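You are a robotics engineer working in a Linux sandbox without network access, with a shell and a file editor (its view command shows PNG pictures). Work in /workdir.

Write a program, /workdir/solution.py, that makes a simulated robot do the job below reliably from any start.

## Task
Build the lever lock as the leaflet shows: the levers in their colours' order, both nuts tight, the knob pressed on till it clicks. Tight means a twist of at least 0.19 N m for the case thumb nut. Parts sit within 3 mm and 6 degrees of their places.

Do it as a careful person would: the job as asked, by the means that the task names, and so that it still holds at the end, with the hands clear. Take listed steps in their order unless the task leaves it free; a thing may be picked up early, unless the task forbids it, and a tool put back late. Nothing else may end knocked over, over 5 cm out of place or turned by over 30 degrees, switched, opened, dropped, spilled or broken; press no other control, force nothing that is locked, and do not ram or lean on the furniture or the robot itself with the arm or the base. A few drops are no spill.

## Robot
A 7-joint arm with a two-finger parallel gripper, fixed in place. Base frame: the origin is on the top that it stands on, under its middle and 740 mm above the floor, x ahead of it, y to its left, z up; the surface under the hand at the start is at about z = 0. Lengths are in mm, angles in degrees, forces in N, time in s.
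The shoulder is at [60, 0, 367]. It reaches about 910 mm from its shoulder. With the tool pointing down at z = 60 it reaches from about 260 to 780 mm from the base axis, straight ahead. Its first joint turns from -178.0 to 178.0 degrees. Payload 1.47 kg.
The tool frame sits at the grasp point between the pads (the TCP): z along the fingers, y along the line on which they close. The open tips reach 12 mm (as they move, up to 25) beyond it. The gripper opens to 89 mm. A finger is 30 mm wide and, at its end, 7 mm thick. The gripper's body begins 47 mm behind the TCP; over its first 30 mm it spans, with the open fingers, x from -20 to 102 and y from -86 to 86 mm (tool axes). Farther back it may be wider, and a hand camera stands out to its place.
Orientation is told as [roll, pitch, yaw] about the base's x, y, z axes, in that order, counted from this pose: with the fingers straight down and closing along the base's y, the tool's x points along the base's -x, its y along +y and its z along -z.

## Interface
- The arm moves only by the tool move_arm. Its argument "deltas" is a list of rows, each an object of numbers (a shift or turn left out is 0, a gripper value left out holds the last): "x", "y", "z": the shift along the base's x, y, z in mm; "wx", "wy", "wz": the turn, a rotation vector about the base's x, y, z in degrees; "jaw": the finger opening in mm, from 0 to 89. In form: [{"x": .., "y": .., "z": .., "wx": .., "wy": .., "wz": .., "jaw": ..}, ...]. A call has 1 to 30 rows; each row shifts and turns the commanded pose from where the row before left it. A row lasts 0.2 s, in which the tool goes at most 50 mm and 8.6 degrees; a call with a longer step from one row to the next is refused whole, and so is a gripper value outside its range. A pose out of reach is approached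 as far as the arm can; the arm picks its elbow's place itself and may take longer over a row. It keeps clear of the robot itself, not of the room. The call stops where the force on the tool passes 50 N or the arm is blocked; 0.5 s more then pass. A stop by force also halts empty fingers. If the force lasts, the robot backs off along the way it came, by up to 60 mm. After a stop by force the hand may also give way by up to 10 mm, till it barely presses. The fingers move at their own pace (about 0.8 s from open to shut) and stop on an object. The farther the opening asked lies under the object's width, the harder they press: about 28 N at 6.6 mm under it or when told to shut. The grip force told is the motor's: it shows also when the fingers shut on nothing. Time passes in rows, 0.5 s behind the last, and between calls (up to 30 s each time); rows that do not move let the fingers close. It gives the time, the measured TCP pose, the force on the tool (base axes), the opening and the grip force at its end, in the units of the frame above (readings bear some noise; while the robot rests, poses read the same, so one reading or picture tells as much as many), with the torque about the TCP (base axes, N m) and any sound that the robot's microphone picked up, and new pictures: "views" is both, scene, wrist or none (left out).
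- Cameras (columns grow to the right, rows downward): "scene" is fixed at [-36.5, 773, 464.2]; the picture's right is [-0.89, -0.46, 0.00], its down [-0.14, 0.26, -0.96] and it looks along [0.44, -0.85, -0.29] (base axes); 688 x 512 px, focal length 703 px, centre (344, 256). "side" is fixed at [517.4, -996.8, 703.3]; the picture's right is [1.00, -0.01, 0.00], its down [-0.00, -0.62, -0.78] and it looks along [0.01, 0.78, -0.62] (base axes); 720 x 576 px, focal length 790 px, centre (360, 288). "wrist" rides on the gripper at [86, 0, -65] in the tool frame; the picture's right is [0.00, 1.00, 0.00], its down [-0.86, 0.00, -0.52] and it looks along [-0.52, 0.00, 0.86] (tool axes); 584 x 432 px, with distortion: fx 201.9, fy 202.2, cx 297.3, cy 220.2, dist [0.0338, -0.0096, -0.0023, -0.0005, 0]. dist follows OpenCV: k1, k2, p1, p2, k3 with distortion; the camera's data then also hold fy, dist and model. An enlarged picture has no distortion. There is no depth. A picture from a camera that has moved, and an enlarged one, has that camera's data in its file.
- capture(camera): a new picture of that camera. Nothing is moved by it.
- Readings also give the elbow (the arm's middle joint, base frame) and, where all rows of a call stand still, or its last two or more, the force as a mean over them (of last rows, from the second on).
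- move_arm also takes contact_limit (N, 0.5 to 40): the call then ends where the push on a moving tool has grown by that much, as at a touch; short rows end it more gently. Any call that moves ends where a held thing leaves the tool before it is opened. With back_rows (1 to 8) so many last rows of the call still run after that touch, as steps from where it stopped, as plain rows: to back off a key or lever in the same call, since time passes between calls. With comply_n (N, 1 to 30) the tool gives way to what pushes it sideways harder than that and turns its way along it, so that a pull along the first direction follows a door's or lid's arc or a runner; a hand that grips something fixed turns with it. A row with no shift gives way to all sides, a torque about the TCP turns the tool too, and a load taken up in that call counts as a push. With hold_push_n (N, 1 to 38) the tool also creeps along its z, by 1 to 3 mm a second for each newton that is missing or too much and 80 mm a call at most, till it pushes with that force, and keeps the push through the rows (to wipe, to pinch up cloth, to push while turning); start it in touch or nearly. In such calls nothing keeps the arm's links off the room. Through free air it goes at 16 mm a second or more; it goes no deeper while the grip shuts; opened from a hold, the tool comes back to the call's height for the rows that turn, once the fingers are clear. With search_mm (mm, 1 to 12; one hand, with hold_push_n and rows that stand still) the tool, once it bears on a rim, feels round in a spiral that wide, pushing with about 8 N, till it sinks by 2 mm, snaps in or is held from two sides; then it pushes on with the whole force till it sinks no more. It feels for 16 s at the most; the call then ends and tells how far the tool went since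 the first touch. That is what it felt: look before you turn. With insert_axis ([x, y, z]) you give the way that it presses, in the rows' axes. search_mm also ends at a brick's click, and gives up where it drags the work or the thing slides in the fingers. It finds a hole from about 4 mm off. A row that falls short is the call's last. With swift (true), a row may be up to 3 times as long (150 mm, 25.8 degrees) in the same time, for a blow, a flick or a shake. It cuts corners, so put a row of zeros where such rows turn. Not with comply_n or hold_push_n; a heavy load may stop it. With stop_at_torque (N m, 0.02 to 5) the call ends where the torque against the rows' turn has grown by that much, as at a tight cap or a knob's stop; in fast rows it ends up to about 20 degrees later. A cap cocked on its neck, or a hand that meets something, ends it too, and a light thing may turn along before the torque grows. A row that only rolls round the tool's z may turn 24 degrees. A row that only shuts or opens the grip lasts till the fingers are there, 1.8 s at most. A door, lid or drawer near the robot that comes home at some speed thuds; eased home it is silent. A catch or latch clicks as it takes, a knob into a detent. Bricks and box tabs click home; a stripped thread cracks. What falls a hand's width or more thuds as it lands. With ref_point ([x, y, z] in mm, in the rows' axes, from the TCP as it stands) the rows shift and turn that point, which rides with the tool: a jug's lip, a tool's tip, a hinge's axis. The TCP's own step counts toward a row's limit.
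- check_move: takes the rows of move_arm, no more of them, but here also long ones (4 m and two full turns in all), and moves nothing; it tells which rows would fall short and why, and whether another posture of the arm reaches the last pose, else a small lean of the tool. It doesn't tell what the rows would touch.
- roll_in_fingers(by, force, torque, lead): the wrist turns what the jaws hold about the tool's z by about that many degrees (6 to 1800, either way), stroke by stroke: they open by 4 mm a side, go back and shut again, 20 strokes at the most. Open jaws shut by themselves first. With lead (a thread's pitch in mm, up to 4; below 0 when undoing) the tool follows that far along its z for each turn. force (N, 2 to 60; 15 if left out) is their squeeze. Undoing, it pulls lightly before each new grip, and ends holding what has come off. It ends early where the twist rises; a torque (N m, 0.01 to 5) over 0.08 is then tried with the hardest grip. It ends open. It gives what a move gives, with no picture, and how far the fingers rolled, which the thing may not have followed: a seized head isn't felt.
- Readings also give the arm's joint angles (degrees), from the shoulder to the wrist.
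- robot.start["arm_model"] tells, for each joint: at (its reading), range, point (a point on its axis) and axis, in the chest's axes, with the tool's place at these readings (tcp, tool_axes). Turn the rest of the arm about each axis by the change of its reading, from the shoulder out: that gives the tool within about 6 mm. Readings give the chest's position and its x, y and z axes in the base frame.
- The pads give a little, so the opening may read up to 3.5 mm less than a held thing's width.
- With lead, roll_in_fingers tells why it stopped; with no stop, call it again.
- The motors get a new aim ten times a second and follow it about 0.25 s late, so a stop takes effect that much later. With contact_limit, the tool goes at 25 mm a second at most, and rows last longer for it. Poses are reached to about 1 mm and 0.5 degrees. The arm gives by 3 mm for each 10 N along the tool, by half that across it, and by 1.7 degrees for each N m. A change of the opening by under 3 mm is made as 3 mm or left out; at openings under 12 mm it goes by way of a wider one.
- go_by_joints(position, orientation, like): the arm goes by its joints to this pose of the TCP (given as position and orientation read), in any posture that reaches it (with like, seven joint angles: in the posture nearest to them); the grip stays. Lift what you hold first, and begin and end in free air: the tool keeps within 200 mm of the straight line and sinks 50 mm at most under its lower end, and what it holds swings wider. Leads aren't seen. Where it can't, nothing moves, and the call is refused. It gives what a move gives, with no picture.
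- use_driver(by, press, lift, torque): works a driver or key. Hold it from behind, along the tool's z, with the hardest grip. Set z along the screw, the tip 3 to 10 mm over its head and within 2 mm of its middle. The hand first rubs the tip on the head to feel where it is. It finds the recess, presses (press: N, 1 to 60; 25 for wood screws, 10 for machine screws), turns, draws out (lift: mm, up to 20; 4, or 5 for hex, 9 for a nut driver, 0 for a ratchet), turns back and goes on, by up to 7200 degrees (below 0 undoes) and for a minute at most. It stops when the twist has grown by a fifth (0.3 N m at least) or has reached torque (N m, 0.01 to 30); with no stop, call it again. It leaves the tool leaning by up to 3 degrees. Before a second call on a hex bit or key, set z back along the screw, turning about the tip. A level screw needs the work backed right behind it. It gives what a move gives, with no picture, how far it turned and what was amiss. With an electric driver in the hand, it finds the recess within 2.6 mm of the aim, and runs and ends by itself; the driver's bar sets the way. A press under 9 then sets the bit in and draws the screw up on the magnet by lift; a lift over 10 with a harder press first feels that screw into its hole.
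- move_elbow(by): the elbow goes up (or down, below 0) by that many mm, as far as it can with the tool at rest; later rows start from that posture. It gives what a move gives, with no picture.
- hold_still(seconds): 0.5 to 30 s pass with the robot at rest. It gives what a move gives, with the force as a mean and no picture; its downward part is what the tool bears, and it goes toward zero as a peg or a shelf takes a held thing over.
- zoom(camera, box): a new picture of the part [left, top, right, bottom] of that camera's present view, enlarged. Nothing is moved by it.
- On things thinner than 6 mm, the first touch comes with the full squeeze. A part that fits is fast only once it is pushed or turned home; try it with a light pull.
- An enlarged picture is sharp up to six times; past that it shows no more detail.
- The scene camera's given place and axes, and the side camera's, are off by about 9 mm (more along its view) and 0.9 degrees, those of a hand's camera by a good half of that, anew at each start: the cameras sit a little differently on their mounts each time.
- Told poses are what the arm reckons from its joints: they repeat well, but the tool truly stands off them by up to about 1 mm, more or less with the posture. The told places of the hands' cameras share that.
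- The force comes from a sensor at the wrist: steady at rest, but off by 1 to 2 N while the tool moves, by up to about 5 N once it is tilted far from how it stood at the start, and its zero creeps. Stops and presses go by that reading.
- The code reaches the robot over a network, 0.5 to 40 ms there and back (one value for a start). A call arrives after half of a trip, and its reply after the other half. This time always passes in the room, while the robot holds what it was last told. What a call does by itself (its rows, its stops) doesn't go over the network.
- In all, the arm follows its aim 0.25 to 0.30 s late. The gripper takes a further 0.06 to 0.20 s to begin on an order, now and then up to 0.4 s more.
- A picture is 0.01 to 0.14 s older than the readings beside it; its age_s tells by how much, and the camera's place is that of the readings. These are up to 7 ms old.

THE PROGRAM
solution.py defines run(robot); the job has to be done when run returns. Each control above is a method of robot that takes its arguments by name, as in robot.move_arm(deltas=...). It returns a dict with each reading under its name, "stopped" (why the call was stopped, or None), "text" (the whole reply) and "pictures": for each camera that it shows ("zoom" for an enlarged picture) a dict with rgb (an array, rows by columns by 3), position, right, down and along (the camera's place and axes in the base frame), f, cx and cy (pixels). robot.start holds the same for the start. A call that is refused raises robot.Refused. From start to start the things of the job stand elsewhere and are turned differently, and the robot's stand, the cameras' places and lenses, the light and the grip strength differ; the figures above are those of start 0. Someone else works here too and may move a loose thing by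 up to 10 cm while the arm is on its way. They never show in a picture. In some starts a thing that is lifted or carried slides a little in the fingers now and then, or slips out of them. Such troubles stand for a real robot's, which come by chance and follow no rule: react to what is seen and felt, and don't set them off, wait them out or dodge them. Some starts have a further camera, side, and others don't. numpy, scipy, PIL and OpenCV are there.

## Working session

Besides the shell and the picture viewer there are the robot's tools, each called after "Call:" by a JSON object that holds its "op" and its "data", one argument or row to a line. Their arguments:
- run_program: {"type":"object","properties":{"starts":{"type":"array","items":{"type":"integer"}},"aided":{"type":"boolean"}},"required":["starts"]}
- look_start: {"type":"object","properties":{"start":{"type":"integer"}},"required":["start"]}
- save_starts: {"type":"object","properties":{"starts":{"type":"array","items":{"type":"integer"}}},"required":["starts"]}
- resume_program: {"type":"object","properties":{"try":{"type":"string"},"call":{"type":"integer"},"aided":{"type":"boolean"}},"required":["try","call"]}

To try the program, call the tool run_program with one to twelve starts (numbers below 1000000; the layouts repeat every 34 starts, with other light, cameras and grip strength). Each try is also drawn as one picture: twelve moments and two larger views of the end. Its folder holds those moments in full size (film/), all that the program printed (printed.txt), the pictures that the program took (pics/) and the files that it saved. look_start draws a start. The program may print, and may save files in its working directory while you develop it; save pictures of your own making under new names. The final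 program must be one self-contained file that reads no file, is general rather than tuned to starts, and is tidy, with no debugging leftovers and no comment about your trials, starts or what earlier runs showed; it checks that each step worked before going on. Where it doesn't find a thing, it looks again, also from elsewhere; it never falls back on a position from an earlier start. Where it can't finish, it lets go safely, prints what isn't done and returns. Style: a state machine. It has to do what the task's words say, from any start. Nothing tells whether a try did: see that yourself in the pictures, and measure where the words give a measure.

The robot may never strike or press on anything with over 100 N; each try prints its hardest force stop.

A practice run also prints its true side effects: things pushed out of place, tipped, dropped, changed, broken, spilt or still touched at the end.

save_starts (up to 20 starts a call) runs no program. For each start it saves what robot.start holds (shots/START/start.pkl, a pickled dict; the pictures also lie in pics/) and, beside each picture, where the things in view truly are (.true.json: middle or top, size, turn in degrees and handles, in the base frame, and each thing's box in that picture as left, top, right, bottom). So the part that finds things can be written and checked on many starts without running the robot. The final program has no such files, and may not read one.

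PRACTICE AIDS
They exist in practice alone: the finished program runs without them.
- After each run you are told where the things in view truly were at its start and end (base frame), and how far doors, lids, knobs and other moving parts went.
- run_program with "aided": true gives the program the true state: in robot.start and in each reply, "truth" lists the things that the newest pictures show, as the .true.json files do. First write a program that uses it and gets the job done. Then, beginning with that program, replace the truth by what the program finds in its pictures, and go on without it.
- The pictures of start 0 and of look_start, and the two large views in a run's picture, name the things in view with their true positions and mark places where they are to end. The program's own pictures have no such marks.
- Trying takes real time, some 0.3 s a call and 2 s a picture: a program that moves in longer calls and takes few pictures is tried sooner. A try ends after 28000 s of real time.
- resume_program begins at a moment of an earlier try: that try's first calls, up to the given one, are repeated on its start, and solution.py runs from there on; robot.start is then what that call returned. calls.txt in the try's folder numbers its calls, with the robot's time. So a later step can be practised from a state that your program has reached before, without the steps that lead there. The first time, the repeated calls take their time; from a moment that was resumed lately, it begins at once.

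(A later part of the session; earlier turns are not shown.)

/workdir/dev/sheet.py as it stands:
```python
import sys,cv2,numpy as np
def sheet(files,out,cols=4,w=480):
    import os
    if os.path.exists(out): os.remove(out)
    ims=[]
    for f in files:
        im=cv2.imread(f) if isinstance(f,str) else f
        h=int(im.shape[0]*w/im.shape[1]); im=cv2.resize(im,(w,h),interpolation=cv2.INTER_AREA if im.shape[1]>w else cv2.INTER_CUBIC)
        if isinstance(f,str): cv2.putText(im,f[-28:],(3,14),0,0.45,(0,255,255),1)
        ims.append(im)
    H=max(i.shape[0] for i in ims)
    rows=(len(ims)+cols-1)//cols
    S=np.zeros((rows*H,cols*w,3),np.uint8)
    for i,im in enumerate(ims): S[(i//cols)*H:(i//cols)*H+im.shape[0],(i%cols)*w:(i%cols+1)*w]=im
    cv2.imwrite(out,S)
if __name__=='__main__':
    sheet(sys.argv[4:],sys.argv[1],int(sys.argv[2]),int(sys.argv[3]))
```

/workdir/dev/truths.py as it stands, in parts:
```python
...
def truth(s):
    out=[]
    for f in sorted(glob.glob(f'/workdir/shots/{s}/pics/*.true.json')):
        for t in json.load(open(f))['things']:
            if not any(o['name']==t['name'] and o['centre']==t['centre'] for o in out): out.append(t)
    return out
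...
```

```bash
cd /workdir; cat src/e_arm.py src/f_world.py src/g_find.py
```

```text
# ----------------------------------------------------------------------------------------------- the arm

SHOULDER = np.array([60.0, 0.0, 367.0])
DOWN = turn(y=180)
CAMERA = rigid(np.array([[0, 1, 0], [-0.8562, 0, -0.5167], [-0.5167, 0, 0.8562]]).T, (86, 0, -65))
WIDE_OPEN = 89
PAD = 15.5          # half the width of a finger's pad
ROW_KEYS = ("x", "y", "z", "wx", "wy", "wz")


def tip_reach(opening):
    """How far the finger tips stand beyond the TCP."""
    return np.sqrt(55 ** 2 - (opening / 2 - 9) ** 2) - 29.7


def finger_boxes(opening):
    tip, gap = tip_reach(opening), opening / 2
    links = ((PAD, 7, 0, 41), (8, 13.5, 8, 41), (14, 16, 38, 55), (6, min(45, 86 - gap), 55, 100))
    return [(-x, x, side * gap, side * (gap + y), tip - low, tip - high)
            for x, y, low, high in links for side in (1, -1)]


def hand_boxes(opening):
    body = [(-37, 37, -52, 52, -150, -45), (72, 106, -13, 13, -92, -55), (35, 90, -10, 10, -130, -80),
            (-55, -33, -25, 25, -118, -82), (-45, 45, -45, 45, -330, -150)]
    return Boxes((np.eye(4), limits) for limits in finger_boxes(opening) + body)


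@lru_cache(None)
def hand_points(opening):
    """Points on the hand, dense at the finger ends; the rest is taken a little larger than it is."""
    boxes = hand_boxes(opening)
    points = []
    for number, (pose, half) in enumerate(zip(boxes.poses, boxes.half)):
        step, spare = (2.0, 0) if number < 4 else (7, 1) if number < 8 else (16, 5)
        grid = lattice(*(span(-h, h, step) for h in half + spare))
        points.append(apply(pose, grid[(np.abs(grid) > half + spare - 1e-6).any(1)]))
    points = np.vstack(points)
    sparse = (points[:, 2] > tip_reach(opening) - 12) | (np.arange(len(points)) % 3 == 0) | (points[:, 2] < -20)
    return np.float32(points[sparse])


def polar(pose):
    """A tool pose as the arm sees it: azimuth, radius, height, roll of the last joint, and lean."""
    azimuth = heading(pose[:3, 3] - SHOULDER)
    seen = turn(z=-azimuth) @ pose
    lean = aligning(-EZ, seen[:3, 2])
    roll = -heading((inverse(lean) @ seen)[:3, 0])
    return np.r_[azimuth, norm((pose[:3, 3] - SHOULDER)[:2]), pose[2, 3], roll, rotation_vector(lean)[:2]]


def from_polar(azimuth, radius, height, roll, lean_x=0.0, lean_y=0.0):
    return (shift(SHOULDER[0]) @ turn(z=azimuth) @ shift(radius, 0, height) @ turn(lean_x, lean_y)
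            @ turn(z=180 - roll) @ DOWN)


class Chain:
    """The arm's joints, solved for many tool poses at once with the elbow up."""

    def __init__(self, start):
        model, chest = start["arm_model"], np.array(start["chest position"])
        self.at, self.points, self.axes = np.array(model["at"]), model["point"] + chest, unit(model["axis"])
        self.low, self.high = np.transpose(model["range"]) + [[4, 4, 4, 39, 10, 6, 20], [-4, -4, -4, -3, -10, -6, -20]]
        self.tool = rigid(Rotation.from_matrix(np.transpose(model["tool_axes"])).as_matrix(), model["tcp"] + chest)

    def forward(self, joints):
        """The tool's poses, and how they change with each joint."""
        pose, points, axes = np.tile(np.eye(4), (len(joints), 1, 1)), [], []
        for angle, point, axis in zip(np.radians(joints - self.at).T, self.points, self.axes):
            points.append(pose[:, :3, :3] @ point + pose[:, :3, 3])
            axes.append(pose[:, :3, :3] @ axis)
            link = np.tile(np.eye(4), (len(joints), 1, 1))
            link[:, :3, :3] = Rotation.from_rotvec(angle[:, None] * axis).as_matrix()
            link[:, :3, 3] = point - link[:, :3, :3] @ point
            pose = pose @ link
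        pose, points, axes = pose @ self.tool, np.stack(points, 1), np.stack(axes, 1)
        return pose, np.concatenate([np.cross(axes, pose[:, None, :3, 3] - points), 200 * axes], 2)

    def solve(self, poses):
        """Joint angles for each pose, and whether they reach it."""
        poses = np.asarray(poses)
        azimuth = heading((poses[:, :3, 3] - SHOULDER).T)
        joints = np.tile([0.0, 15, 0, 80, 0, 65, 0], (len(poses), 1))
        joints[:, 0], joints[:, 6] = azimuth, wrapped(azimuth - heading((poses[:, :3, 0] - poses[:, :3, 2] * (
            poses[:, 2:3, 0] / np.minimum(poses[:, 2:3, 2] - 1, -0.1))).T))
        for _ in range(24):
            now, slopes = self.forward(joints)
            twist = Rotation.from_matrix(poses[:, :3, :3] @ now[:, :3, :3].transpose(0, 2, 1)).as_rotvec()
            error = np.c_[poses[:, :3, 3] - now[:, :3, 3], 200 * twist]
            slopes[:, 2] = 0
            step = np.linalg.solve(slopes @ slopes.transpose(0, 2, 1) + 150 * np.eye(7), slopes @ error[..., None])
            step = np.degrees(step[..., 0])
            joints = np.clip(joints + step * 25 / np.maximum(np.abs(step).max(1, keepdims=True), 25),
                             self.low, self.high)
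        return joints, norm(error) < 1.5


class Arm:
    """Moves the tool, works the fingers and takes pictures with the hand's camera."""

    def __init__(self, robot):
        self.robot, self.reading, self.chain = robot, robot.start, Chain(robot.start)
        self.lens = robot.start["pictures"]["wrist"]
        self.mount = np.eye(4)      # how far the camera truly sits off its told place
        self.aim = self.tool        # the commanded pose, from which the rows count

    @property
    def tool(self):
        lean = Rotation.from_euler("xyz", self.reading["orientation"], degrees=True).as_matrix()
        return rigid(lean, self.reading["position"]) @ DOWN

    @property
    def opening(self):
        return self.reading["width"]

    @property
    def force(self):
        return np.array(self.reading["ft_force"])

    def take(self, reading):
        """Takes the reply of a call that leaves the commanded pose unknown."""
        self.reading = reading
        self.aim = self.tool

    def rows(self, poses, stride, swing=8.0):
        rows, last = [], self.aim
        for pose in poses:
            step = step_between(last, pose)
            count = max(1, int(np.ceil(max(norm(step[:3]) / stride, norm(step[3:]) / swing))))
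            rows += [step / count] * count
            last = pose
        return rows

    def can_follow(self, poses):
        """Asks the robot whether it could lead the tool through these poses from its present posture."""
        rows = [dict(zip(ROW_KEYS, map(float, row))) for row in self.rows(poses, 999, 999)]
        return "every row is in reach" in self.robot.check_move(deltas=rows)["text"]

    def move(self, *poses, stride=48.0, swing=8.0, jaw=None, rest=1, **options):
        """Leads the tool through the poses; tells whether it got there without a stop."""
        rows = self.rows(poses, stride, swing) + [np.zeros(6)] * rest
        for first in range(0, len(rows), 30):
            deltas = [dict(zip(ROW_KEYS, map(float, row))) for row in rows[first:first + 30]]
            if jaw is not None:
                deltas[0]["jaw"] = float(np.clip(jaw, 0, WIDE_OPEN))
            self.reading = self.robot.move_arm(deltas=deltas, **options)
            for row in rows[first:first + 30]:
                self.aim = nudged(self.aim, row)
            if self.reading["stopped"] or norm(step_between(self.aim, self.tool)) > 5:
                self.aim = self.tool
                return False
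        if not options:
            self.aim = nudged(self.aim, 0.1 * step_between(self.aim, self.tool))
        return True

    def grip(self, opening):
        self.reading = self.robot.move_arm(deltas=[{"jaw": float(np.clip(opening, 0, WIDE_OPEN))}])

    def wait(self, seconds=0.5):
        self.reading = self.robot.hold_still(seconds=seconds)

    def raise_elbow(self, pose):
        """Goes by the joints to a pose in free air, into the posture that the plans assume."""
        lean = Rotation.from_matrix((pose @ DOWN)[:3, :3]).as_euler("xyz", degrees=True)
        self.take(self.robot.go_by_joints(position=pose[:3, 3].tolist(), orientation=lean.tolist(),
                                          like=self.chain.solve([pose])[0][0].tolist()))

    def zoom(self, points, margin=8.0):
        """An enlarged view of these points, with a margin in mm around them."""
        seen = undo(self.tool @ CAMERA @ self.mount, np.atleast_2d(points))
        depth = np.maximum(seen[:, 2:], 20)
        flat = np.vstack([(seen[:, :2] + side) / depth for side in (-margin, margin)])
        square = np.minimum(np.square(norm(flat)), 2.5)[:, None]
        bend = 1 + self.lens["dist"][0] * square + self.lens["dist"][1] * square ** 2
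        size = np.array(self.lens["rgb"].shape[1::-1])
        pixels = np.clip(flat * bend * self.lens["f"] + (self.lens["cx"], self.lens["cy"]), 0, size)
        half = size * max((np.ptp(pixels, axis=0) / size).max(), 1 / 6) / 2
        middle = np.clip((pixels.min(0) + pixels.max(0)) / 2, half, size - half)
        box = [int(round(v)) for v in np.r_[middle - half, middle + half]]
        picture = self.robot.zoom(camera="wrist", box=box)["pictures"]["zoom"]
        told = camera_pose(picture)
        told[:3, 3] = (told[:3, 3] + apply(self.tool, CAMERA[:3, 3])) / 2
        return View(picture, told @ self.mount, Boxes((self.tool, box) for box in finger_boxes(self.opening)))


# --------------------------------------------------------------------------------------------- obstacles

ROOMS = np.array([-1, 0, 0.5, 1, 2, 3.5, 6, 10])     # the steps in which room to the side is told


class Terrain:
    """A height map of all that stands around a place."""

    def __init__(self, kit, bodies, centre, reach=250, cell=0.5):
        self.low, self.cell, self.size = np.float32(centre[:2]) - reach, cell, int(2 * reach / cell)
        x, y = np.ix_(*(low + (np.arange(self.size, dtype=np.float32) + 0.5) * cell for low in self.low))
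        heights = np.zeros((self.size, self.size), np.float32)
        for body in bodies:
            if norm(body.middle[:2] - centre[:2]) < 1.5 * reach + body.shape.radius:
                points = apply(body.pose, body.shape.fine_skin if cell < 1.5 else body.shape.skin)
                np.maximum.at(heights, self.cells(points), np.float32(points[:, 2]))
        heights = cv2.morphologyEx(heights, cv2.MORPH_CLOSE, np.ones((3, 3)))
        heights[(x < 136) & (y > -132) & (y < 235)] = 103
        heights[np.hypot(x - SHOULDER[0], y) < 72] = 600
        if kit is not None:
            u, v = (row[0] * x + row[1] * y + row[3] for row in np.float32(inverse(kit)[:2]))
            mat = (u > MAT[0]) & (u < MAT[1]) & (v > MAT[2]) & (v < MAT[3])
            leaflet = (v - LEAFLET_FOOT) / np.float32(np.tan(np.radians(LEAFLET_LEAN)))
            heights = np.maximum(np.maximum(heights, leaflet), np.float32(kit[2, 3]) + mat * np.float32(MAT_TOP))
        heights[[0, -1]] = heights[:, [0, -1]] = 0
        self.heights = heights

    @cached_property
    def widened(self):
        heights = np.int16(np.minimum(self.heights, 3000) * 10)
        discs = (cv2.getStructuringElement(cv2.MORPH_ELLIPSE, (2 * round(room / self.cell) + 1,) * 2)
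                 for room in ROOMS[1:])
        maps = np.stack([cv2.dilate(heights, disc) for disc in discs], -1)
        maps[[0, -1]] = maps[:, [0, -1]] = 0
        return maps

    def cells(self, points):
        cells = np.clip(((points[..., :2] - self.low) / self.cell).astype(np.int32), 0, self.size - 1)
        return cells[..., 0], cells[..., 1]

    def lifts(self, poses, points):
        """How far the points must rise at each pose to be clear, for each step of room to the side."""
        poses = np.float32(poses)
        placed = np.float32(points) @ poses[:, :3, :3].transpose(0, 2, 1) + poses[:, None, :3, 3]
        return (self.widened[self.cells(placed)] - np.int16(placed[..., 2:] * 10)).max(1) / 10

    def room(self, poses, points, above=0.3):
        """How much room to the side the points have at each pose; below zero where they would touch."""
        return ROOMS[(self.lifts(poses, points) <= -above).sum(1)]


# ----------------------------------------------------------------------------------------- finding things

BINS = 8        # edge directions told apart in the coarse search


class Relief:
    """The evidence for level edges at any height over a patch of the table, fused from several viewpoints."""
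    CELL, LAYER, BORDER = 1.5, 3.0, 70

    def __init__(self, stations, low, high, frame):
        self.frame, self.low = frame, np.array(low, float) - self.BORDER * self.CELL
        self.size = ((np.array(high) - low) / self.CELL).astype(int) + 2 * self.BORDER
        self.grounds = [self.ground(views) for views in stations]
        self.layers = {}

    def ground(self, views):
        """A station's edges as they fall on the table, by direction, and where it saw the table."""
        spots = self.low + (lattice(*map(np.arange, 2 * self.size)) - 0.5) * self.CELL / 2
        spots = apply(self.frame, lift(spots)).reshape(*2 * self.size, 3)
        maps, seen = np.zeros((BINS, *self.size), np.float32), np.zeros(self.size, np.float32)
        for view in views:
            pixels = view.project(spots)
            free = cv2.erode(sample(view.unscreened, pixels), np.ones((3, 3)))
            y, x, width, height = (np.array(cv2.boundingRect(free)) + 1) // 2
            if min(width, height) < 8:
                continue
            fine = np.s_[2 * x:2 * (x + height - 1), 2 * y:2 * (y + width - 1)]
            coarse = np.s_[x:x + height - 1, y:y + width - 1]
            gy, gx = slopes_of(sample(cv2.GaussianBlur(view.rgb, (0, 0), 0.6), pixels[fine]), 0.5)
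            xx, xy, yy = (np.einsum("ijk,ijk->ij", a, b) * free[fine] for a, b in ((gx, gx), (gx, gy), (gy, gy)))
            for number, angle in enumerate(np.arange(BINS) * np.pi / BINS):
                c, s = float(np.cos(angle)), float(np.sin(angle))
                across = np.abs(c * c * xx + 2 * c * s * xy + s * s * yy)
                strength = np.maximum(np.sqrt(across) - 1.2 * np.sqrt(np.abs(xx + yy - across)) - 1, 0)
                strength = cv2.dilate(strength / (strength + 10), np.ones((3, 3)))
                strength = cv2.GaussianBlur(strength, (0, 0), 1.2)[::2, ::2]
                maps[number][coarse] = np.maximum(maps[number][coarse], strength)
            seen[coarse] = np.maximum(seen[coarse], free[fine][::2, ::2])
        maps = [m - 0.7 * cv2.blur(m, (9, 9)) for m in maps]
        return undo(self.frame, views[0].eye), np.dstack(maps + [seen])

    def layer(self, number):
        if number not in self.layers:
            total = 0
            for eye, ground in self.grounds:
                scale = eye[2] / (eye[2] - number * self.LAYER)
                x, y = (eye[:2] - self.low) / self.CELL * (1 - scale)
                total = total + cv2.warpAffine(ground, np.array([[scale, 0, y], [0, scale, x]]), tuple(self.size[::-1]),
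                                               flags=cv2.INTER_LINEAR | cv2.WARP_INVERSE_MAP)
            mean = total[..., :BINS] / np.maximum(total[..., BINS:], min(1.5, len(self.grounds)))
            self.layers[number] = np.ascontiguousarray(np.int16(300 * mean).transpose(2, 0, 1))
        return self.layers[number]

    def search(self, shape, rests, levels, count):
        """The poses, resting at one of the levels, at which a shape's outline from above matches best."""
        width, height = self.size - 2 * self.BORDER
        best, poses = np.zeros((width, height), np.int32), []
        for up in rests:
            pose = aligning(up + 1e-4 * EY, EZ) @ shift(*-shape.middle)
            pose = shift(z=-apply(pose, shape.hull)[:, 2].min()) @ pose
            points, along, weight = shape.contour(undo(pose, 2000 * EZ))
            chosen = np.searchsorted(np.cumsum(weight), (np.arange(64) + 0.5) / 64 * weight.sum())
            points, along = apply(pose, points[chosen]), along[chosen] @ pose[:3, :3].T
            for yaw in span(0, 360, min(30, np.degrees(3.5 / norm(points[:, :2]).max())))[:-1]:
                cells = np.int32(np.round(apply(turn(z=yaw), points)[:, :2] / self.CELL)) + self.BORDER
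                bins = np.int32(np.round((heading(along.T) + yaw + 90) / 180 * BINS)) % BINS
                for level in levels:
                    layers = np.int32(np.round((points[:, 2] + level) / self.LAYER))
                    score = np.zeros((width, height), np.int16)
                    for (x, y), number, direction in zip(np.clip(cells, 0, 2 * self.BORDER), layers, bins):
                        score += self.layer(number)[direction, x:x + width, y:y + height]
                    np.maximum(best, (np.int32(score) << 14) + len(poses), out=best)
                    poses.append(shift(z=level) @ turn(z=yaw) @ pose)
        found = []
        for _ in range(count):
            x, y = np.unravel_index(best.argmax(), best.shape)
            if best[x, y] <= 0:
                break
            place = self.low + (np.array([x, y]) + self.BORDER) * self.CELL
            found.append(self.frame @ shift(*place) @ poses[best[x, y] % (1 << 14)])
            best[max(x - 5, 0):x + 6, max(y - 5, 0):y + 6] = 0
        return found


def showing(stations, body):
    """Of each station, the view that has a body nearest to its middle."""
    views = []
    for station in stations:
        view = min(station, key=lambda v: np.abs(v.project(body.middle) / v.size - 0.5).max())
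        if view.shows(view.project(body.middle), -20):
            views.append(view)
    return views


def best_fit(kind, guess, views, others, slack):
    """Fits a part near a guess, and tries the poses that look alike as well."""
    def fitted(pose, reach):
        return refine(Body(kind.shape, pose), views, others, (3, 3, 3, 10, 10, 10), reach=reach, slack=slack, most=450)

    first = fitted(guess, 3.0)
    fits = [first] + [fitted(first.pose @ like, 2.0) for like in kind.likes]
    return max(fits, key=lambda fit: fit.score * min(1.0, fit.seen / (0.7 * first.seen + 1e-6)))


def lever_colour(pose, views):
    """The name of the colour at a lever's round end, from the view that shows it at its strongest."""
    spots = apply(pose, lattice(span(8, 19, 1), span(-6, 6, 1), (3,)))
    colours = [np.median(sample(view.rgb, view.project(spots)[None])[0], axis=0) for view in views
               if view.shows(view.project(spots)).all() and not view.screens.hide(spots, view.eye).any()]
    if not colours:
        return None
    hue, saturation, _ = max(cv2.cvtColor(np.float32([colours]), cv2.COLOR_RGB2HSV)[0], key=lambda hsv: hsv[1])
    return "white" if saturation < 0.33 else min(HUES, key=lambda name: abs(wrapped(hue - HUES[name])))


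def calibrated(eyes, cases):
    """The camera's true mount and the kit's pose, from the case's poses as seen from the told camera poses."""
    corners = lattice((-75, 100), (-58, 58), (45,))
    seen = [undo(eye, apply(case, corners)) for eye, case in zip(eyes, cases)]
    first = shift(*cases[0][:2, 3]) @ turn(z=heading(cases[0][:3, 0]))

    def poses(x):
        return shift(*x[:3]) @ turn(*x[3:6]), first @ shift(*x[6:9]) @ turn(*x[9:])

    def misses(x):
        mount, kit = poses(x)
        rows = [(apply(eye @ mount, points) - apply(kit, corners)).ravel() / 0.5 for eye, points in zip(eyes, seen)]
        return np.r_[np.concatenate(rows), x / (8, 8, 8, 1, 1, 1, 99, 99, 0.3, 0.03, 0.03, 99)]

    result = least_squares(misses, np.zeros(12), loss="soft_l1")
    return *poses(result.x), 0.5 * np.median(np.abs(result.fun))
```

```bash
cd /workdir; cat src/h_plan.py src/i_job.py; cat dev/util.py dev/p1.py dev/t_survey.py dev/build.py
```

```text
# ------------------------------------------------------------------------------------------ planning holds

Grips = namedtuple("Grips", "poses costs width")    # tool poses in a part's frame that share one orientation
Plan = namedtuple("Plan", "cost grip width opening target seating")
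PICK_SPARE, RELEASE_SPARE = 5, 2    # the least by which the fingers stand wider than the part
STEEPEST = 68                       # the most that the tool may lean


@lru_cache(None)
def grips_of(kind):
    """All the ways to hold a part, each with a cost that grows as the hold gets less sure."""
    families = []
    for handle in kind.handles:
        face = lattice(span(*handle.across, 1.5), span(*handle.up, 1))
        balance = undo(handle.frames[0], kind.shape.balance)[::2]
        places = lattice(span(handle.across[0] - 12, handle.across[1] + 12, 3),
                         handle.depths or np.arange(handle.up[1] - 2.3, handle.up[0] - 24, -2.0))
        for tilt in range(-180, 180, 10):
            axes = turn(y=-tilt) @ DOWN
            side, along = axes[:3:2, 0], axes[:3:2, 2]
            tips = places + (0, PAD * abs(along[0]))
            deep, off = (tips[:, None] - face) @ along, (face - tips[:, None]) @ side
            patch = (deep > 1.5) & (deep < 28) & (np.abs(off) < PAD - 2.5)
            share = patch / np.maximum(patch.sum(1, keepdims=True), 1)
            middle = share @ face
            spread = np.sum(share * norm(face - middle[:, None]), 1)
            costs = ((2 + kind.mass * norm(middle - balance) / 700) / (spread + 2) + np.abs(np.sum(share * off, 1)) / 25
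                     + 4 / np.clip((deep * patch).max(1), 1, 14))
            kept = np.flatnonzero(patch.any(1))
            kept = kept[np.argsort(costs[kept])]
            poses = np.tile(axes, (len(kept), 1, 1))
            poses[:, :3:2, 3] = tips[kept] - along * tip_reach(handle.width)
            families += [Grips(frame @ poses @ hand, costs[kept], handle.width)
                         for frame in handle.frames for hand in spins(180) if len(kept)]
    return families


def fits_between_fingers(shape, grips, width):
    """For each grip, whether nothing of the part but its handle is in the hand's way."""
    skin = shape.skin[::max(1, len(shape.skin) // 900)]
    local = np.abs((skin - grips[:, None, :3, 3]) @ grips[:, :3, :3] + (0, 0, 99))
    x, y, behind = local[..., 0], local[..., 1], tip_reach(width) + 99 - local[..., 2]
    finger = (x < PAD + 1) & (y > width / 2 + 0.6) & (y < width / 2 + 20) & (behind > -0.5)
    return ~(finger | ((behind > 50) & (x < 60))).any(1)


class Planner:
    """Finds a grip that serves both where a part lies and where it is to go."""

    def __init__(self, chain, kit, others, part):
        self.chain, self.kit, self.others, self.part = chain, kit, others, part
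        self.shape, self.refused = part.kind.shape, []
        self.around = Terrain(kit, others, part.body.middle)
        families = [f for f in grips_of(part.kind) if (part.pose @ f.poses[0])[2, 2] < -np.cos(np.radians(STEEPEST))]
        costs = self.strain([part.pose @ f.poses[0] for f in families])
        self.families = [(cost, f) for cost, f in zip(costs, families) if np.isfinite(cost)]
        self.picks = {}

    def strain(self, poses):
        """How awkward each tool pose is for the arm; without end where it is out of reach."""
        poses = np.reshape(poses, (-1, 4, 4))
        if not len(poses):
            return np.zeros(0)
        joints, reached = self.chain.solve(poses)
        lean = angle_between(poses[:, :3, 2], -EZ)
        cost = (lean / 45) ** 2 + 0.4 * (joints[:, 6] / 150) ** 4 + 0.4 * (np.abs(joints[:, 5]) < 10)
        return np.where(reached & (lean < STEEPEST), cost + 0.3 * (joints[:, 3] < 42), np.inf)

    def pickable(self, family):
        """The grips of a family for which there is room where the part lies, their costs and openings."""
        if id(family) not in self.picks:
            hand = hand_points(round(family.width + PICK_SPARE))
            kept = np.flatnonzero(self.around.room(self.part.pose @ family.poses, hand[::9]) >= 0)
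            kept = kept[fits_between_fingers(self.shape, family.poses[kept], family.width)][:220]
            room = self.around.room(self.part.pose @ family.poses[kept], hand)
            kept, room = kept[room >= 0.5], room[room >= 0.5]
            self.picks[id(family)] = (family.poses[kept], family.costs[kept] + 0.8 / room,
                                      family.width + PICK_SPARE + np.minimum(room, 6))
        return self.picks[id(family)]

    def choose(self, options, terrain, drop, spare, seating):
        """The best plan among options of (cost so far, family of grips, the part's pose at the end)."""
        best = None
        for cost, family, target in sorted(options, key=lambda option: option[0] + option[1].costs[0]):
            if not cost + family.costs[0] < (best.cost - 0.15 if best else 99):
                break
            grips, costs, openings = self.pickable(family)
            if seating and self.part.kind is NUT:
                costs = costs + 99 * (np.abs(grips[:, :2, 2:]).max((1, 2)) > 0.01)
            hand = hand_points(round(family.width + spare))
            lifts = np.maximum(terrain.lifts(target @ grips, hand) + 0.4, 0)[:, 1:]
            fall = np.where(lifts <= drop, 0.5 / ROOMS[2:] + lifts / max(drop, 4), 99).min(1)
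            totals = cost + costs + fall
            for index in np.argsort(totals)[:3]:
                ends = np.array([self.part.pose, target]) @ grips[index]
                fresh = not any(np.allclose(ends[0][:3, :3], pose[:3, :3], atol=0.1) for pose in self.refused)
                if totals[index] < (best.cost if best else 99) and fresh and np.isfinite(self.strain(ends)).all():
                    best = Plan(totals[index], grips[index], family.width, openings[index], target, seating)
        return best

    def to_seat(self):
        kind, seat = self.part.kind, self.kit @ self.part.seat
        options = [(cost, family, seat @ twin) for cost, family in self.families for twin in kind.twins
                   if (twin @ family.poses[0])[2, 2] < (-0.999 if kind is NUT else -0.37)]
        strains = self.strain([target @ family.poses[0] for _, family, target in options])
        options = [(cost + 1.5 * strain, *rest) for (cost, *rest), strain in zip(options, strains)]
        return self.choose(options, Terrain(self.kit, self.others, seat[:3, 3]), kind.drop, RELEASE_SPARE, True)

    def better_ups(self):
        """Directions that may point up as the part is let go so that it comes to lie more upright, with costs."""
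        now, ups = self.part.pose[2, :3], []
        goals = np.unique(np.round([twin[:3, 2] for twin in self.part.kind.twins]), axis=0)
        upset = angle_between(goals, now).min()
        for goal in goals:
            ups.append((0.0, goal))
            sides = Lathe.spokes(1) if angle_between(goal, now) > 150 else [unit(now * (1, 1, 0))]
            for side in sides if upset > 20 else ():
                way = [goal * np.cos(a) + side * np.sin(a) for a in np.radians(np.arange(6, 150, 6))]
                rests = [self.shape.settled(up) for up in way]
                for up, rest, beyond in zip(way, rests, rests[1:]):
                    left = angle_between(goals, rest).min()
                    if left < upset - 30 and angle_between(rest, beyond) < 20:
                        ups.append((left / 15 + angle_between(up, rest) / 12, up))
        return ups

    def free_spot(self):
        """A place at a handy reach, flat and clear far enough around."""
        terrain = Terrain(self.kit, self.others, self.kit[:3, 3], 500, 2.0)
        uneven = cv2.morphologyEx(terrain.heights, cv2.MORPH_GRADIENT, np.ones((3, 3))) > 1
        tall = terrain.heights > MAT_TOP + 2
        spots = apply(self.kit, lattice(span(-280, 300, 10), span(-260, 110, 10), (0,)))
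        flat, clear = (2 * cv2.distanceTransform(np.uint8(~mask), cv2.DIST_L2, 3)[terrain.cells(spots)]
                       for mask in (uneven, tall))
        spots[:, 2] = terrain.heights[terrain.cells(spots)]
        costs = (np.abs(norm((spots - SHOULDER)[:, :2]) - 540) / 60 + norm(spots - self.part.body.middle) / 300
                 + (spots[:, 2] < 5) * 0.5 + np.maximum(self.shape.radius + 60 - clear, 0) / 15
                 + 99 * ((flat < self.shape.radius + 14) | (spots[:, 2] > MAT_TOP + 2)))
        return spots[costs.argmin()]

    def to_table(self):
        """A plan that sets the part down more upright or handier than it lies now."""
        spot, options = self.free_spot(), []
        rests = []
        for cost, up in self.better_ups():
            pose = aligning(up + 1e-6 * EY, EZ) @ shift(*-self.shape.middle)
            rests.append((cost, shift(z=-apply(pose, self.shape.hull)[:, 2].min()) @ pose))
        for cost, family in self.families:
            body = np.vstack(hand_boxes(family.width + 6).corners()[6:])
            fitting = [(more + (angle_between(pose[:3, :3] @ family.poses[0][:3, 2], -EZ) / 45) ** 2, pose)
                       for more, pose in rests if apply(pose @ family.poses[0], body)[:, 2].min() > -4]
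            for more, pose in sorted(fitting, key=lambda pair: pair[0])[:3]:
                options.append((cost + more, family, pose))
        options = [option for option in sorted(options, key=lambda option: option[0] + option[1].costs[0])[:400]
                   if len(self.pickable(option[1])[0])][:60]
        options = [(cost, family, shift(*spot) @ spin @ pose) for cost, family, pose in options for spin in spins(30)]
        strains = self.strain([target @ family.poses[0] for _, family, target in options])
        options = [(cost + 0.5 * strain, *rest) for (cost, *rest), strain in zip(options, strains)]
        return self.choose(options, Terrain(self.kit, self.others, spot), 0.0, 6, False)


# ------------------------------------------------------------------------------------------------ the job

class Failure(Exception):
    """A step did not work."""


class Worker:
    """Travels and looks, clear of everything that is known to stand around."""

    def __init__(self, robot):
        self.arm = Arm(robot)
        self.kit = None
        self.parts = []

    def bodies(self, without=None):
        fixed = [] if self.kit is None else [Body(CASE, self.kit), Body(HOLDERS, self.kit)]
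        return fixed + [part.body for part in self.parts if part is not without and part.pose is not None]

    def overall(self, without=None):
        terrain = Terrain(self.kit, self.bodies(without), np.array([400, -100, 0]), 800, 2.0)
        terrain.heights[1:-1, 1:-1] = np.maximum(terrain.heights[1:-1, 1:-1], 55)
        return terrain

    def route(self, start, goal, terrain, points):
        """Poses that lead up from start, round the shoulder at a safe height, and down to the goal."""
        a, b = polar(start), polar(goal)
        count = 2 + int(max(norm(goal[:3, 3] - start[:3, 3]) / 12, norm((b - a)[3:]) / 5))
        way = np.linspace(a, b, count)
        rise = terrain.lifts([from_polar(*at) for at in way], points)[:, -1] + 12
        way[:, 2] = np.maximum(way[:, 2], np.max((way[:, 2] + rise)[rise > 0], initial=0))
        return [from_polar(*at) for at in way[np.linspace(0, count - 1, 2 + count // 4).astype(int)]] + [goal]

    def travel(self, goal, **options):
        arm = self.arm
        points = hand_points(round(arm.opening))
        path = self.route(arm.aim, goal, self.overall(), points)
        if not arm.can_follow(path):
            return False
        if not arm.move(*path, **options):
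            raise Failure("the arm was stopped on its way")
        return True

    def viewpoints(self, point, distance):
        """Tool poses that the arm can take to look at a point, and their lines of sight."""
        poses, sights = [], []
        for roll, lean, slant in lattice(range(-135, 136, 45), (-16, 0, 18, 36), np.radians((10, 26))):
            axes = from_polar(heading(point - SHOULDER), 0, 0, roll, 0, -lean)[:3, :3]
            sights.append(axes @ (-np.sin(slant), 0, np.cos(slant)))
            poses.append(rigid(axes, point - distance * sights[-1] - axes @ CAMERA[:3, 3]))
        poses, sights = np.array(poses), np.array(sights)
        good = self.arm.chain.solve(poses)[1] & (self.overall().room(poses, hand_points(WIDE_OPEN), 12) >= 10)
        return poses[good], sights[good]

    def face(self, point, distance, preference):
        """Goes to the viewpoint that the preference, a cost of its polar pose and line of sight, likes best."""
        poses, sights = self.viewpoints(point, distance)
        now = polar(self.arm.aim)
        costs = [preference(polar(pose), sight) + abs(polar(pose)[3] - now[3]) / 20 for pose, sight in zip(poses, sights)]
        for index in np.argsort(costs)[:6]:
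            if self.travel(poses[index], jaw=WIDE_OPEN, rest=2):
                return sights[index]
        return None

    def overview(self, point, distance=330, tile=85):
        """Four views that together show the table around a point from above."""
        if self.face(point, distance, lambda at, sight: angle_between(sight, -EZ)) is None:
            return []
        across, along = unit(self.arm.tool[:3, 1] * (1, 1, 0)), unit(np.cross(self.arm.tool[:3, 1], EZ))
        return [self.arm.zoom(point + 1.35 * tile * a * across + tile * b * along, 1.1 * tile)
                for a, b in lattice((-1, 1), (-1, 1))]


class Job(Worker):
    def start(self):
        at = polar(self.arm.tool)
        self.arm.raise_elbow(from_polar(at[0], 450, 380, 0))
        return self.find_case

    def find_case(self):
        here = polar(self.arm.aim)[0]
        for radius in (470, 650):
            for azimuth in sorted(range(-70, 71, 28), key=lambda a: abs(a - here)):
                point = from_polar(azimuth, radius, 0, 0)[:3, 3]
                views = self.overview(point, 450, 110)
                if not views:
                    continue
                relief = Relief([views], point[:2] - 220, point[:2] + 220, np.eye(4))
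                for pose in relief.search(CASE, UP, (MAT_TOP,), 3):
                    fit = refine(Body(CASE, pose), views, spread=(5, 5, 10, 1, 1, 4), reach=5, slack=0.4)
                    if fit.score > 0.3 and fit.seen > 300:
                        self.kit = fit.pose
                        return self.calibrate
        raise Failure("the lock case was not found")

    def calibrate(self):
        eyes, cases = [], []
        for roll, lean in ((0, 0), (45, 18), (135, 0), (90, -16), (-45, 18), (-135, 0), (-90, 18), (0, -16)):
            point = apply(self.kit, (10, 0, 45))
            if self.face(point, 210, lambda at, sight: abs(at[3] - roll) + 2 * abs(at[5] + lean)) is None:
                continue
            view = self.arm.zoom(apply(self.kit, lattice((-70, 100), (-55, 55), (50,))), 2)
            guess = Body(CASE, self.kit if not eyes else self.kit)
            fits = [refine(guess, [view], spread=(6, 6, 6, 1, 1, 1), reach=reach, most=2000) for reach in (2, 5, 12)]
            fit = max(fits, key=lambda f: f.score)
            if fit.score > 0.3:
                eyes.append(view.pose @ inverse(self.arm.mount))
                cases.append(eyes[-1] @ inverse(view.pose) @ fit.pose)
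                self.arm.mount, self.kit, miss = calibrated(eyes, cases)
        print("mount", self.arm.mount[:3, 3].round(2), rotation_vector(self.arm.mount).round(2), "miss", miss, self.kit[:3, 3].round(2), rotation_vector(self.kit).round(2))
        return self.survey

    def survey(self):
        spots = ((-170, 10), (-150, -190), (50, -190), (40, 10), (240, 10), (250, -180))
        self.stations = [self.overview(apply(self.kit, (x, y, 0))) for x, y in spots]
        return None


def run(robot):
    job = Job(robot)
    state = job.start
    while state:
        state = state()
import pickle,glob,cv2,time,sys
from sol import *
from sheet import sheet
from truths import truth
def unpack(p): return View(dict(rgb=cv2.imdecode(p[0],1),f=p[1],cx=p[2][0]+.5,cy=p[2][1]+.5),p[3],Boxes(p[4]))
def last(s,f='survey.pkl'): return sorted(glob.glob(f'/workdir/runs/*_start{s}/{f}'))[-1]
def survey(s):
    d=pickle.load(open(last(s),'rb'))
    return d[0],[[unpack(p) for p in st] for st in d[2] if st],{k:[unpack(p) for p in v] for k,v in (d[3] if len(d)>3 else {}).items()}
def draw(view,bodies=(),others=(),z=1,text=''):
    im=cv2.resize(view.rgb[...,::-1],None,fx=z,fy=z,interpolation=cv2.INTER_CUBIC)
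    for b in bodies:
        _,w,px,n=view.contour(b,others)
        for q in px: cv2.circle(im,tuple(int(v) for v in (q+.5)*z*16-8),int(14*z),(255,0,255),-1,cv2.LINE_AA,4)
    cv2.putText(im,text,(4,26),0,.8,(255,255,0),2)
    return im
# offline planning test from the true layouts
from util import *
from f1 import kind_of
def world(s):
    K,S,_=survey(s);T=truth(s);parts=parts_list();R=Relief(S,(-320,-320),(430,160),K);others=[Body(CASE,K),Body(HOLDERS,K)];used=[]
    for p in parts:
        t=[t for t in T if kind_of(t['name']) is p.kind and (p.kind is not LEVER or t['name'].split()[0]==p.name.split()[0]) and t not in used][0];used.append(t)
        c=undo(K,t['centre']);G=[K@h for h in p.kind.homes]+Relief(S,c[:2]-10,c[:2]+10,K).search(p.kind.shape,p.kind.rests,(0,11,18),3)
        F=[best_fit(p.kind,g,showing(S,Body(p.kind.shape,g)),others,.3) for g in G if norm(Body(p.kind.shape,g).middle-t['centre'])<20]
        f=max(F,key=lambda f:f.score);p.pose=f.pose
        print(p.name[:6],'%.2f/%.1f/%d:%d'%(f.score,norm(p.body.middle-t['centre']),angle_between(f.pose[:3,2],EZ),t['tilt']),end=' ')
    print();return K,[p.pose for p in parts]
def show(pl,part):
    if not pl: return 'none'
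    a,b=polar(part.pose@pl.grip),polar(pl.target@pl.grip);tip=apply(pl.grip,(0,0,tip_reach(pl.width)))
    return 'cost %.1f w%d/%d tip %s pick r%d roll %d lean %d,%d  end r%d roll %d lean %d,%d tilt %d'%(pl.cost,pl.width,pl.opening,tip.round(1),*a[[1,3,4,5]],*b[[1,3,4,5]],angle_between(pl.target[:3,2],EZ))
if __name__=='__main__':
  import os
  names=sys.argv[1].split(',')
  for s in map(int,sys.argv[2:]):
    f=f'w{s}.pkl'
    if not os.path.exists(f): pickle.dump(world(s),open(f,'wb'))
    K,P=pickle.load(open(f,'rb'));parts=parts_list();chain=Chain(pickle.load(open(f'../shots/{s}/start.pkl','rb')))
    for p,q in zip(parts,P): p.pose=q
    for p in parts:
        if names==['all'] or any(n in p.name for n in names):
          for k in range(4):
            t=time.time();pl=Planner(chain,K,[Body(CASE,K),Body(HOLDERS,K)]+[o.body for o in parts if o is not p],p);a=pl.to_seat()
            if a and a.cost<6: print(s,'%-12s %.1fs'%(p.name,time.time()-t),show(a,p));break
            b=pl.to_table();print(s,'%-12s %.1fs'%(p.name,time.time()-t),'(seat %s) TABLE'%(a and round(a.cost,1)),show(b,p))
            if not b: break
            up=p.kind.shape.settled(b.target[2,:3]);Q=aligning(b.target[:3,:3]@up+1e-9,EZ);Q=nudged(b.target,np.r_[0,0,0,rotation_vector(Q)],Body(p.kind.shape,b.target).middle)
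            p.pose=shift(z=Body(p.kind.shape,b.target).hull[:,2].min()-Body(p.kind.shape,Q).hull[:,2].min())@Q
        p.pose=K@p.seat
import pickle,time
def pack(v): return (cv2.imencode('.png',v.rgb)[1],v.f,v.centre,v.pose,v.screens.items)
def run(robot):
    job=Job(robot);state=job.start
    while state: state=state()
    close={}
    for t in robot.start['truth']:
        if t['tilt']>20 or (t['name']=='dead bolt' and t['centre'][2]<28):
            c=np.array(t['centre'],float);done=[]
            if t['name']=='dead bolt': c=apply(job.kit,(-190,-80,15))
            for k in range(4):
                s=job.face(c,150,lambda at,sight:-min([angle_between(sight,d) for d in done]+[60])*2-angle_between(sight,-EZ))
                if s is not None: done.append(s);close.setdefault(t['name'],[]).append(pack(job.arm.zoom(c,max(t['size'])/2+4)))
    pickle.dump((job.kit,job.arm.mount,[[pack(v) for v in s] for s in job.stations],close),open('survey.pkl','wb'))
import glob,sys
src=''.join(open(f).read() for f in sorted(glob.glob('/workdir/src/*.py')))
for f in sys.argv[1:]: src+='\n\n'+open('/workdir/dev/'+f).read()
open('/workdir/solution.py','w').write(src);open('/workdir/dev/sol.py','w').write(src)
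compile(src,'solution.py','exec');print(len(src.splitlines()),'lines')
```

```bash
cd /workdir; ls runs pics start0 start0/pics | head -80; cat dev/f1.py dev/truths.py; cd dev; python3 -c "
from truths import truth
for t in truth(0): print(t)
"
```

```text
pics:

runs:
002_start1
004_start0
005_start17
006_start17
007_start22
008_start22
009_start0
010_start10
010_start13
010_start14
010_start21
010_start22
010_start24
010_start25
010_start28

start0:
pics

start0/pics:
000_scene.json
000_scene.png
000_side.json
000_side.png
000_wrist.json
000_wrist.png
from util import *
NAMES={'dead bolt':DEAD_BOLT,'lock lever':LEVER,'curtain':CURTAIN,'follower':FOLLOWER,'latch bolt':LATCH,'keep':KEEP,'cover':COVER,'spindle':SPINDLE,'bit key':KEY,'nut':NUT,'door knob':KNOB}
def kind_of(n): return [k for s,k in NAMES.items() if s in n][0]
if __name__=='__main__':
  for s in map(int,sys.argv[1:]):
    K,S,_=survey(s);T=truth(s);t=time.time()
    R=Relief(S,(-320,-320),(430,160),K);print(s,'relief',round(time.time()-t,1))
    others=[Body(CASE,K),Body(HOLDERS,K)]
    for n,k in NAMES.items():
        t=time.time();G=[K@h for h in k.homes]+R.search(k.shape,k.rests,(0,MAT_TOP)+((18,) if k.homes else ()),4+len([1 for x in T if n in x['name']]));t1=time.time()-t;t=time.time();out=[]
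        for g in G:
            b=Body(k.shape,g);f=refine(b,showing(S,b),others,spread=(3,3,3,10,10,10),reach=3,slack=.3,most=400);m=Body(k.shape,f.pose).middle
            near=min(T,key=lambda x:norm(m-x['centre']));d=norm(m-near['centre'])
            out.append('%s%.2f'%('*' if d<3 and n in near['name'] else (near['name'].split()[-1][:3] if d<15 else ''),f.score))
        print('  %-10s %.1f %.1f'%(n,t1,time.time()-t),' '.join(out))
import json,glob,pickle,sys
import numpy as np
def truth(s):
    out=[]
    for f in sorted(glob.glob(f'/workdir/shots/{s}/pics/*.true.json')):
        for t in json.load(open(f))['things']:
            if not any(o['name']==t['name'] and o['centre']==t['centre'] for o in out): out.append(t)
    return out
if __name__=='__main__':
  for s in range(40):
    try: d=pickle.load(open(f'/workdir/shots/{s}/start.pkl','rb'))
    except: continue
    T=truth(s)
    g=lambda n:[t for t in T if t['name']==n]
    db=g('dead bolt')
    print(s,list(d['pictures']),d['position'],len(T),db and (db[0]['centre'],db[0]['yaw']), 'scene',d['pictures']['scene']['position'],d['pictures']['scene']['f'],d['pictures']['wrist']['f'], d['pictures']['wrist']['rgb'].shape)
{'name': 'dead bolt', 'centre': [387.0, -129.0, 31.0], 'size': [124.0, 26.0, 26.0], 'yaw': 45.0, 'tilt': 0, 'foot_top_z': [18.0, 44.0], 'box': [332, 338, 414, 362]}
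{'name': 'red lock lever', 'centre': [411.0, 39.0, 21.0], 'size': [70.0, 28.0, 3.0], 'yaw': -45.0, 'tilt': 0, 'foot_top_z': [19.0, 22.0], 'box': [288, 382, 316, 409]}
{'name': 'yellow lock lever', 'centre': [329.0, -43.0, 21.0], 'size': [70.0, 28.0, 3.0], 'yaw': -45.0, 'tilt': 0, 'foot_top_z': [19.0, 22.0], 'box': [368, 371, 399, 396]}
{'name': 'green lock lever', 'centre': [452.0, 80.0, 21.0], 'size': [70.0, 28.0, 3.0], 'yaw': -45.0, 'tilt': 0, 'foot_top_z': [19.0, 22.0], 'box': [246, 388, 273, 416]}
{'name': 'blue lock lever', 'centre': [288.0, -84.0, 21.0], 'size': [70.0, 28.0, 3.0], 'yaw': -45.0, 'tilt': 0, 'foot_top_z': [19.0, 22.0], 'box': [406, 366, 439, 390]}
{'name': 'white lock lever', 'centre': [370.0, -2.0, 21.0], 'size': [70.0, 28.0, 3.0], 'yaw': -45.0, 'tilt': 0, 'foot_top_z': [19.0, 22.0], 'box': [329, 376, 359, 403]}
{'name': 'key curtain', 'centre': [653.0, -369.0, 23.0], 'size': [18.0, 18.0, 24.0], 'yaw': -96.0, 'tilt': 0, 'foot_top_z': [11.0, 35.0], 'box': [299, 273, 308, 287]}
{'name': 'latch follower', 'centre': [696.0, -504.0, 25.0], 'size': [20.0, 36.0, 27.0], 'yaw': 43.0, 'tilt': 0, 'foot_top_z': [11.0, 38.0], 'box': [314, 253, 324, 267]}
{'name': 'latch bolt', 'centre': [665.0, -94.0, 20.0], 'size': [110.0, 24.0, 18.0], 'yaw': -44.0, 'tilt': 0, 'foot_top_z': [11.0, 29.0], 'box': [202, 313, 225, 346]}
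{'name': 'bolt keep', 'centre': [583.0, -490.0, 16.0], 'size': [30.0, 116.0, 32.0], 'yaw': 28.0, 'tilt': 0, 'foot_top_z': [0.0, 32.0], 'box': [354, 256, 370, 288]}
{'name': 'clear lock cover', 'centre': [769.0, -295.0, 27.0], 'size': [150.0, 116.0, 15.0], 'yaw': -45.0, 'tilt': 0, 'foot_top_z': [19.0, 34.0], 'box': [199, 268, 270, 299]}
{'name': 'knob spindle', 'centre': [499.0, -293.0, 41.0], 'size': [11.0, 11.0, 59.0], 'yaw': -45.0, 'tilt': 0, 'foot_top_z': [11.0, 70.0], 'box': [353, 279, 360, 302]}
{'name': 'bit key', 'centre': [544.0, -339.0, 53.0], 'size': [28.0, 7.0, 84.0], 'yaw': -45.0, 'tilt': 0, 'foot_top_z': [11.0, 95.0], 'box': [342, 256, 349, 291]}
{'name': 'case thumb nut', 'centre': [462.0, -383.0, 7.0], 'size': [25.0, 25.0, 13.0], 'yaw': 88.0, 'tilt': 0, 'foot_top_z': [0.0, 13.0], 'box': [388, 296, 402, 306]}
{'name': 'case thumb nut', 'centre': [384.0, -304.0, 7.0], 'size': [25.0, 25.0, 13.0], 'yaw': 144.0, 'tilt': 0, 'foot_top_z': [0.0, 13.0], 'box': [411, 317, 425, 328]}
{'name': 'door knob', 'centre': [747.0, -436.0, 33.0], 'size': [46.0, 45.0, 44.0], 'yaw': 126.0, 'tilt': 0, 'foot_top_z': [11.0, 55.0], 'box': [270, 249, 292, 272]}
```

View /workdir/start0/pics/000_side.png

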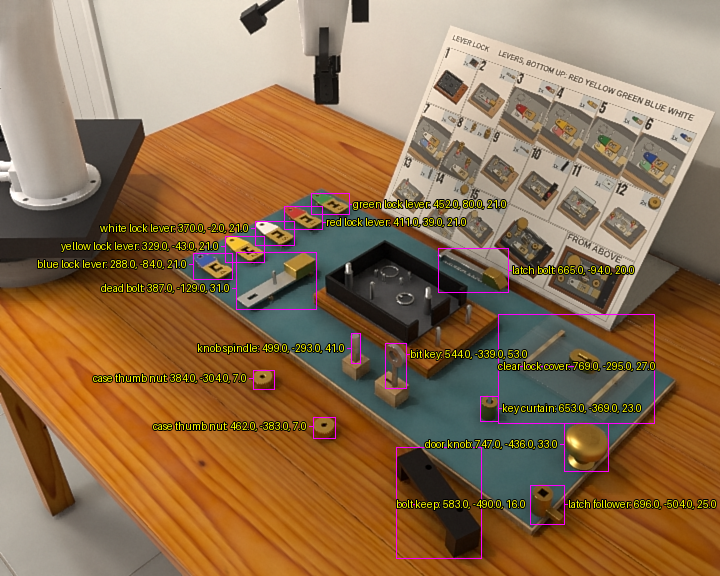

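```bash
cd /workdir; ls dev/*.png | head -80; ls runs/004_start0/pics runs/005_start17/pics runs/002_start1/pics | grep png | tr '\n' ' ' | cut -c1-1500; cd dev; python3 build.py >/dev/null; time python3 p1.py nut,curtain,follower,keep,knob,dead 10 13 14 2>&1 | cut -c1-220
```

```text
dev/s.png
dev/s2.png
000_scene.png 000_side.png 000_wrist.png 000_scene.png 000_side.png 000_wrist.png 001_zoom.png 002_zoom.png 003_zoom.png 004_zoom.png 005_zoom.png 006_zoom.png 007_zoom.png 008_zoom.png 009_zoom.png 010_zoom.png 000_scene.png 000_side.png 000_wrist.png 009_wrist.png 010_zoom.png 012_wrist.png 013_zoom.png 016_wrist.png 017_zoom.png 019_wrist.png 020_zoom.png 023_wrist.png 024_zoom.png 026_zoom.png 027_zoom.png 028_zoom.png 029_zoom.png 031_zoom.png 032_zoom.png 033_zoom.png 034_zoom.png 037_zoom.png 038_zoom.png 039_zoom.png 040_zoom.png 042_zoom.png 043_zoom.png 044_zoom.png 045_zoom.png 
dead b 0.73/0.9/0:0 red le 0.67/1.8/0:0 yellow 0.60/1.2/0:0 green  0.66/6.2/6:0 blue l 0.56/1.5/0:0 white  0.65/1.9/0:0 follow 0.65/1.7/1:0 curtai 0.67/1.2/0:0 latch  0.53/1.9/8:0 keep 0.57/0.8/0:0 cover 0.69/1.1/0:0 fir
10 dead bolt    2.1s cost 2.8 w26/37 tip [65.1  0.   0.4] pick r359 roll -63 lean -8,4  end r587 roll 14 lean 2,9 tilt 0
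10 follower     0.4s cost 1.3 w20/31 tip [0.  0.  9.4] pick r740 roll -38 lean 6,-8  end r473 roll -64 lean 9,-4 tilt 0
10 curtain      1.7s cost 1.1 w18/29 tip [0.  6.  5.7] pick r667 roll -37 lean 0,0  end r517 roll -69 lean 0,0 tilt 0
10 keep         2.7s cost 2.4 w30/41 tip [-0.  -3.  23.7] pick r641 roll -8 lean 0,0  end r587 roll 106 lean 0,0 tilt 0
10 first nut    1.4s (seat None) TABLE cost 5.5 w24/35 tip [-0.  -3.   7.1] pick r448 roll -101 lean 29,6  end r550 roll -18 lean -9,28 tilt 30
10 first nut    0.8s cost 1.0 w24/35 tip [0.  0.  1.7] pick r541 roll -18 lean 0,0  end r551 roll 18 lean 0,0 tilt 0
10 second nut   0.9s cost 1.0 w24/35 tip [0.  0.  1.7] pick r513 roll 7 lean 0,0  end r436 roll 4 lean 0,0 tilt 0
10 knob         0.3s cost 2.0 w46/57 tip [-1.6  5.8 14. ] pick r765 roll -17 lean -1,-12  end r474 roll 40 lean -13,-15 tilt 0
dead b 0.67/1.3/0:0 red le 0.59/0.3/1:0 yellow 0.54/0.4/0:0 green  0.63/2.7/6:0 blue l 0.47/0.2/1:0 white  0.58/0.1/0:0 follow 0.62/0.5/0:0 curtai 0.58/0.9/0:0 latch  0.58/0.5/0:0 keep 0.59/0.8/7:8 cover 0.61/0.4/0:0 fir
13 dead bolt    0.9s cost 2.8 w26/37 tip [65.1  0.   0.4] pick r274 roll -54 lean -7,6  end r492 roll 17 lean 3,9 tilt 0
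13 follower     1.3s cost 1.0 w20/31 tip [-0.   0.   6.7] pick r602 roll -79 lean 0,0  end r389 roll -58 lean 0,0 tilt 0
13 curtain      1.4s cost 1.5 w18/26 tip [0.  6.  9.7] pick r524 roll 114 lean 0,0  end r427 roll -64 lean 0,0 tilt 0
13 keep         1.3s cost 2.4 w30/41 tip [-0.  -3.  23.7] pick r627 roll 94 lean 7,0  end r494 roll -69 lean 0,0 tilt 0
13 first nut    0.9s cost 1.4 w24/35 tip [0.  0.  1.7] pick r339 roll -8 lean -1,0  end r459 roll 22 lean 0,0 tilt 0
13 second nut   0.9s cost 1.0 w24/35 tip [0.  0.  1.7] pick r394 roll -12 lean 0,2  end r344 roll -5 lean 0,0 tilt 0
13 knob         1.2s (seat None) TABLE cost 11.4 w46/57 tip [10.4 -6.  24.6] pick r786 roll -14 lean 11,-62  end r589 roll 81 lean 39,5 tilt 89
13 knob         0.3s cost 3.8 w46/57 tip [ 7.8 -4.5 20.7] pick r586 roll 83 lean -47,-2  end r394 roll 31 lean 20,34 tilt 0
dead b 0.67/1.0/0:0 red le 0.56/0.7/0:0 yellow 0.55/0.7/0:0 green  0.64/3.1/6:0 blue l 0.54/0.9/2:0 white  0.56/0.7/0:0 follow 0.58/0.6/0:0 curtai 0.52/0.4/90:90 latch  0.66/11.0/168:0 keep 0.60/1.3/6:7 cover 0.59/0.6/0:
14 dead bolt    1.0s cost 3.0 w26/37 tip [65.1  0.   1.7] pick r313 roll -60 lean 0,0  end r534 roll 16 lean 0,0 tilt 0
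14 follower     1.4s cost 1.0 w20/31 tip [-0.   0.   6.7] pick r650 roll -80 lean 0,0  end r431 roll -61 lean 0,0 tilt 0
14 curtain      0.6s (seat None) TABLE cost 6.1 w18/29 tip [ 2.6  1.5 11. ] pick r731 roll 88 lean 9,-6  end r525 roll 0 lean 3,-56 tilt 156
14 curtain      1.9s cost 1.3 w18/29 tip [-0.  -6.  17.7] pick r539 roll 57 lean 0,0  end r471 roll 112 lean 0,0 tilt 179
14 keep         1.1s cost 2.3 w30/41 tip [-0.  -3.  23.7] pick r649 roll 46 lean 6,0  end r540 roll -71 lean 0,0 tilt 0
14 first nut    0.6s cost 2.1 w24/35 tip [0.  0.  7.7] pick r428 roll -104 lean -18,-3  end r505 roll 20 lean 0,0 tilt 0
14 second nut   0.9s cost 1.4 w24/35 tip [0.  0.  1.7] pick r321 roll 8 lean 0,1  end r389 roll -8 lean 0,0 tilt 0
14 knob         0.3s cost 1.4 w46/57 tip [ 1.5  2.6 13.4] pick r729 roll 17 lean -2,-9  end r430 roll 28 lean -4,-8 tilt 0
real	0m49.223s
user	1m4.951s
sys	0m0.719s
```

```bash
cd /workdir; python3 dev/sheet.py dev/s.png 3 620 runs/004_start0/pics/00[1-9]_zoom.png; python3 -c "
import cv2;print(cv2.imread('/workdir/dev/s.png').shape)"
```

```text
(1488, 1860, 3)
```

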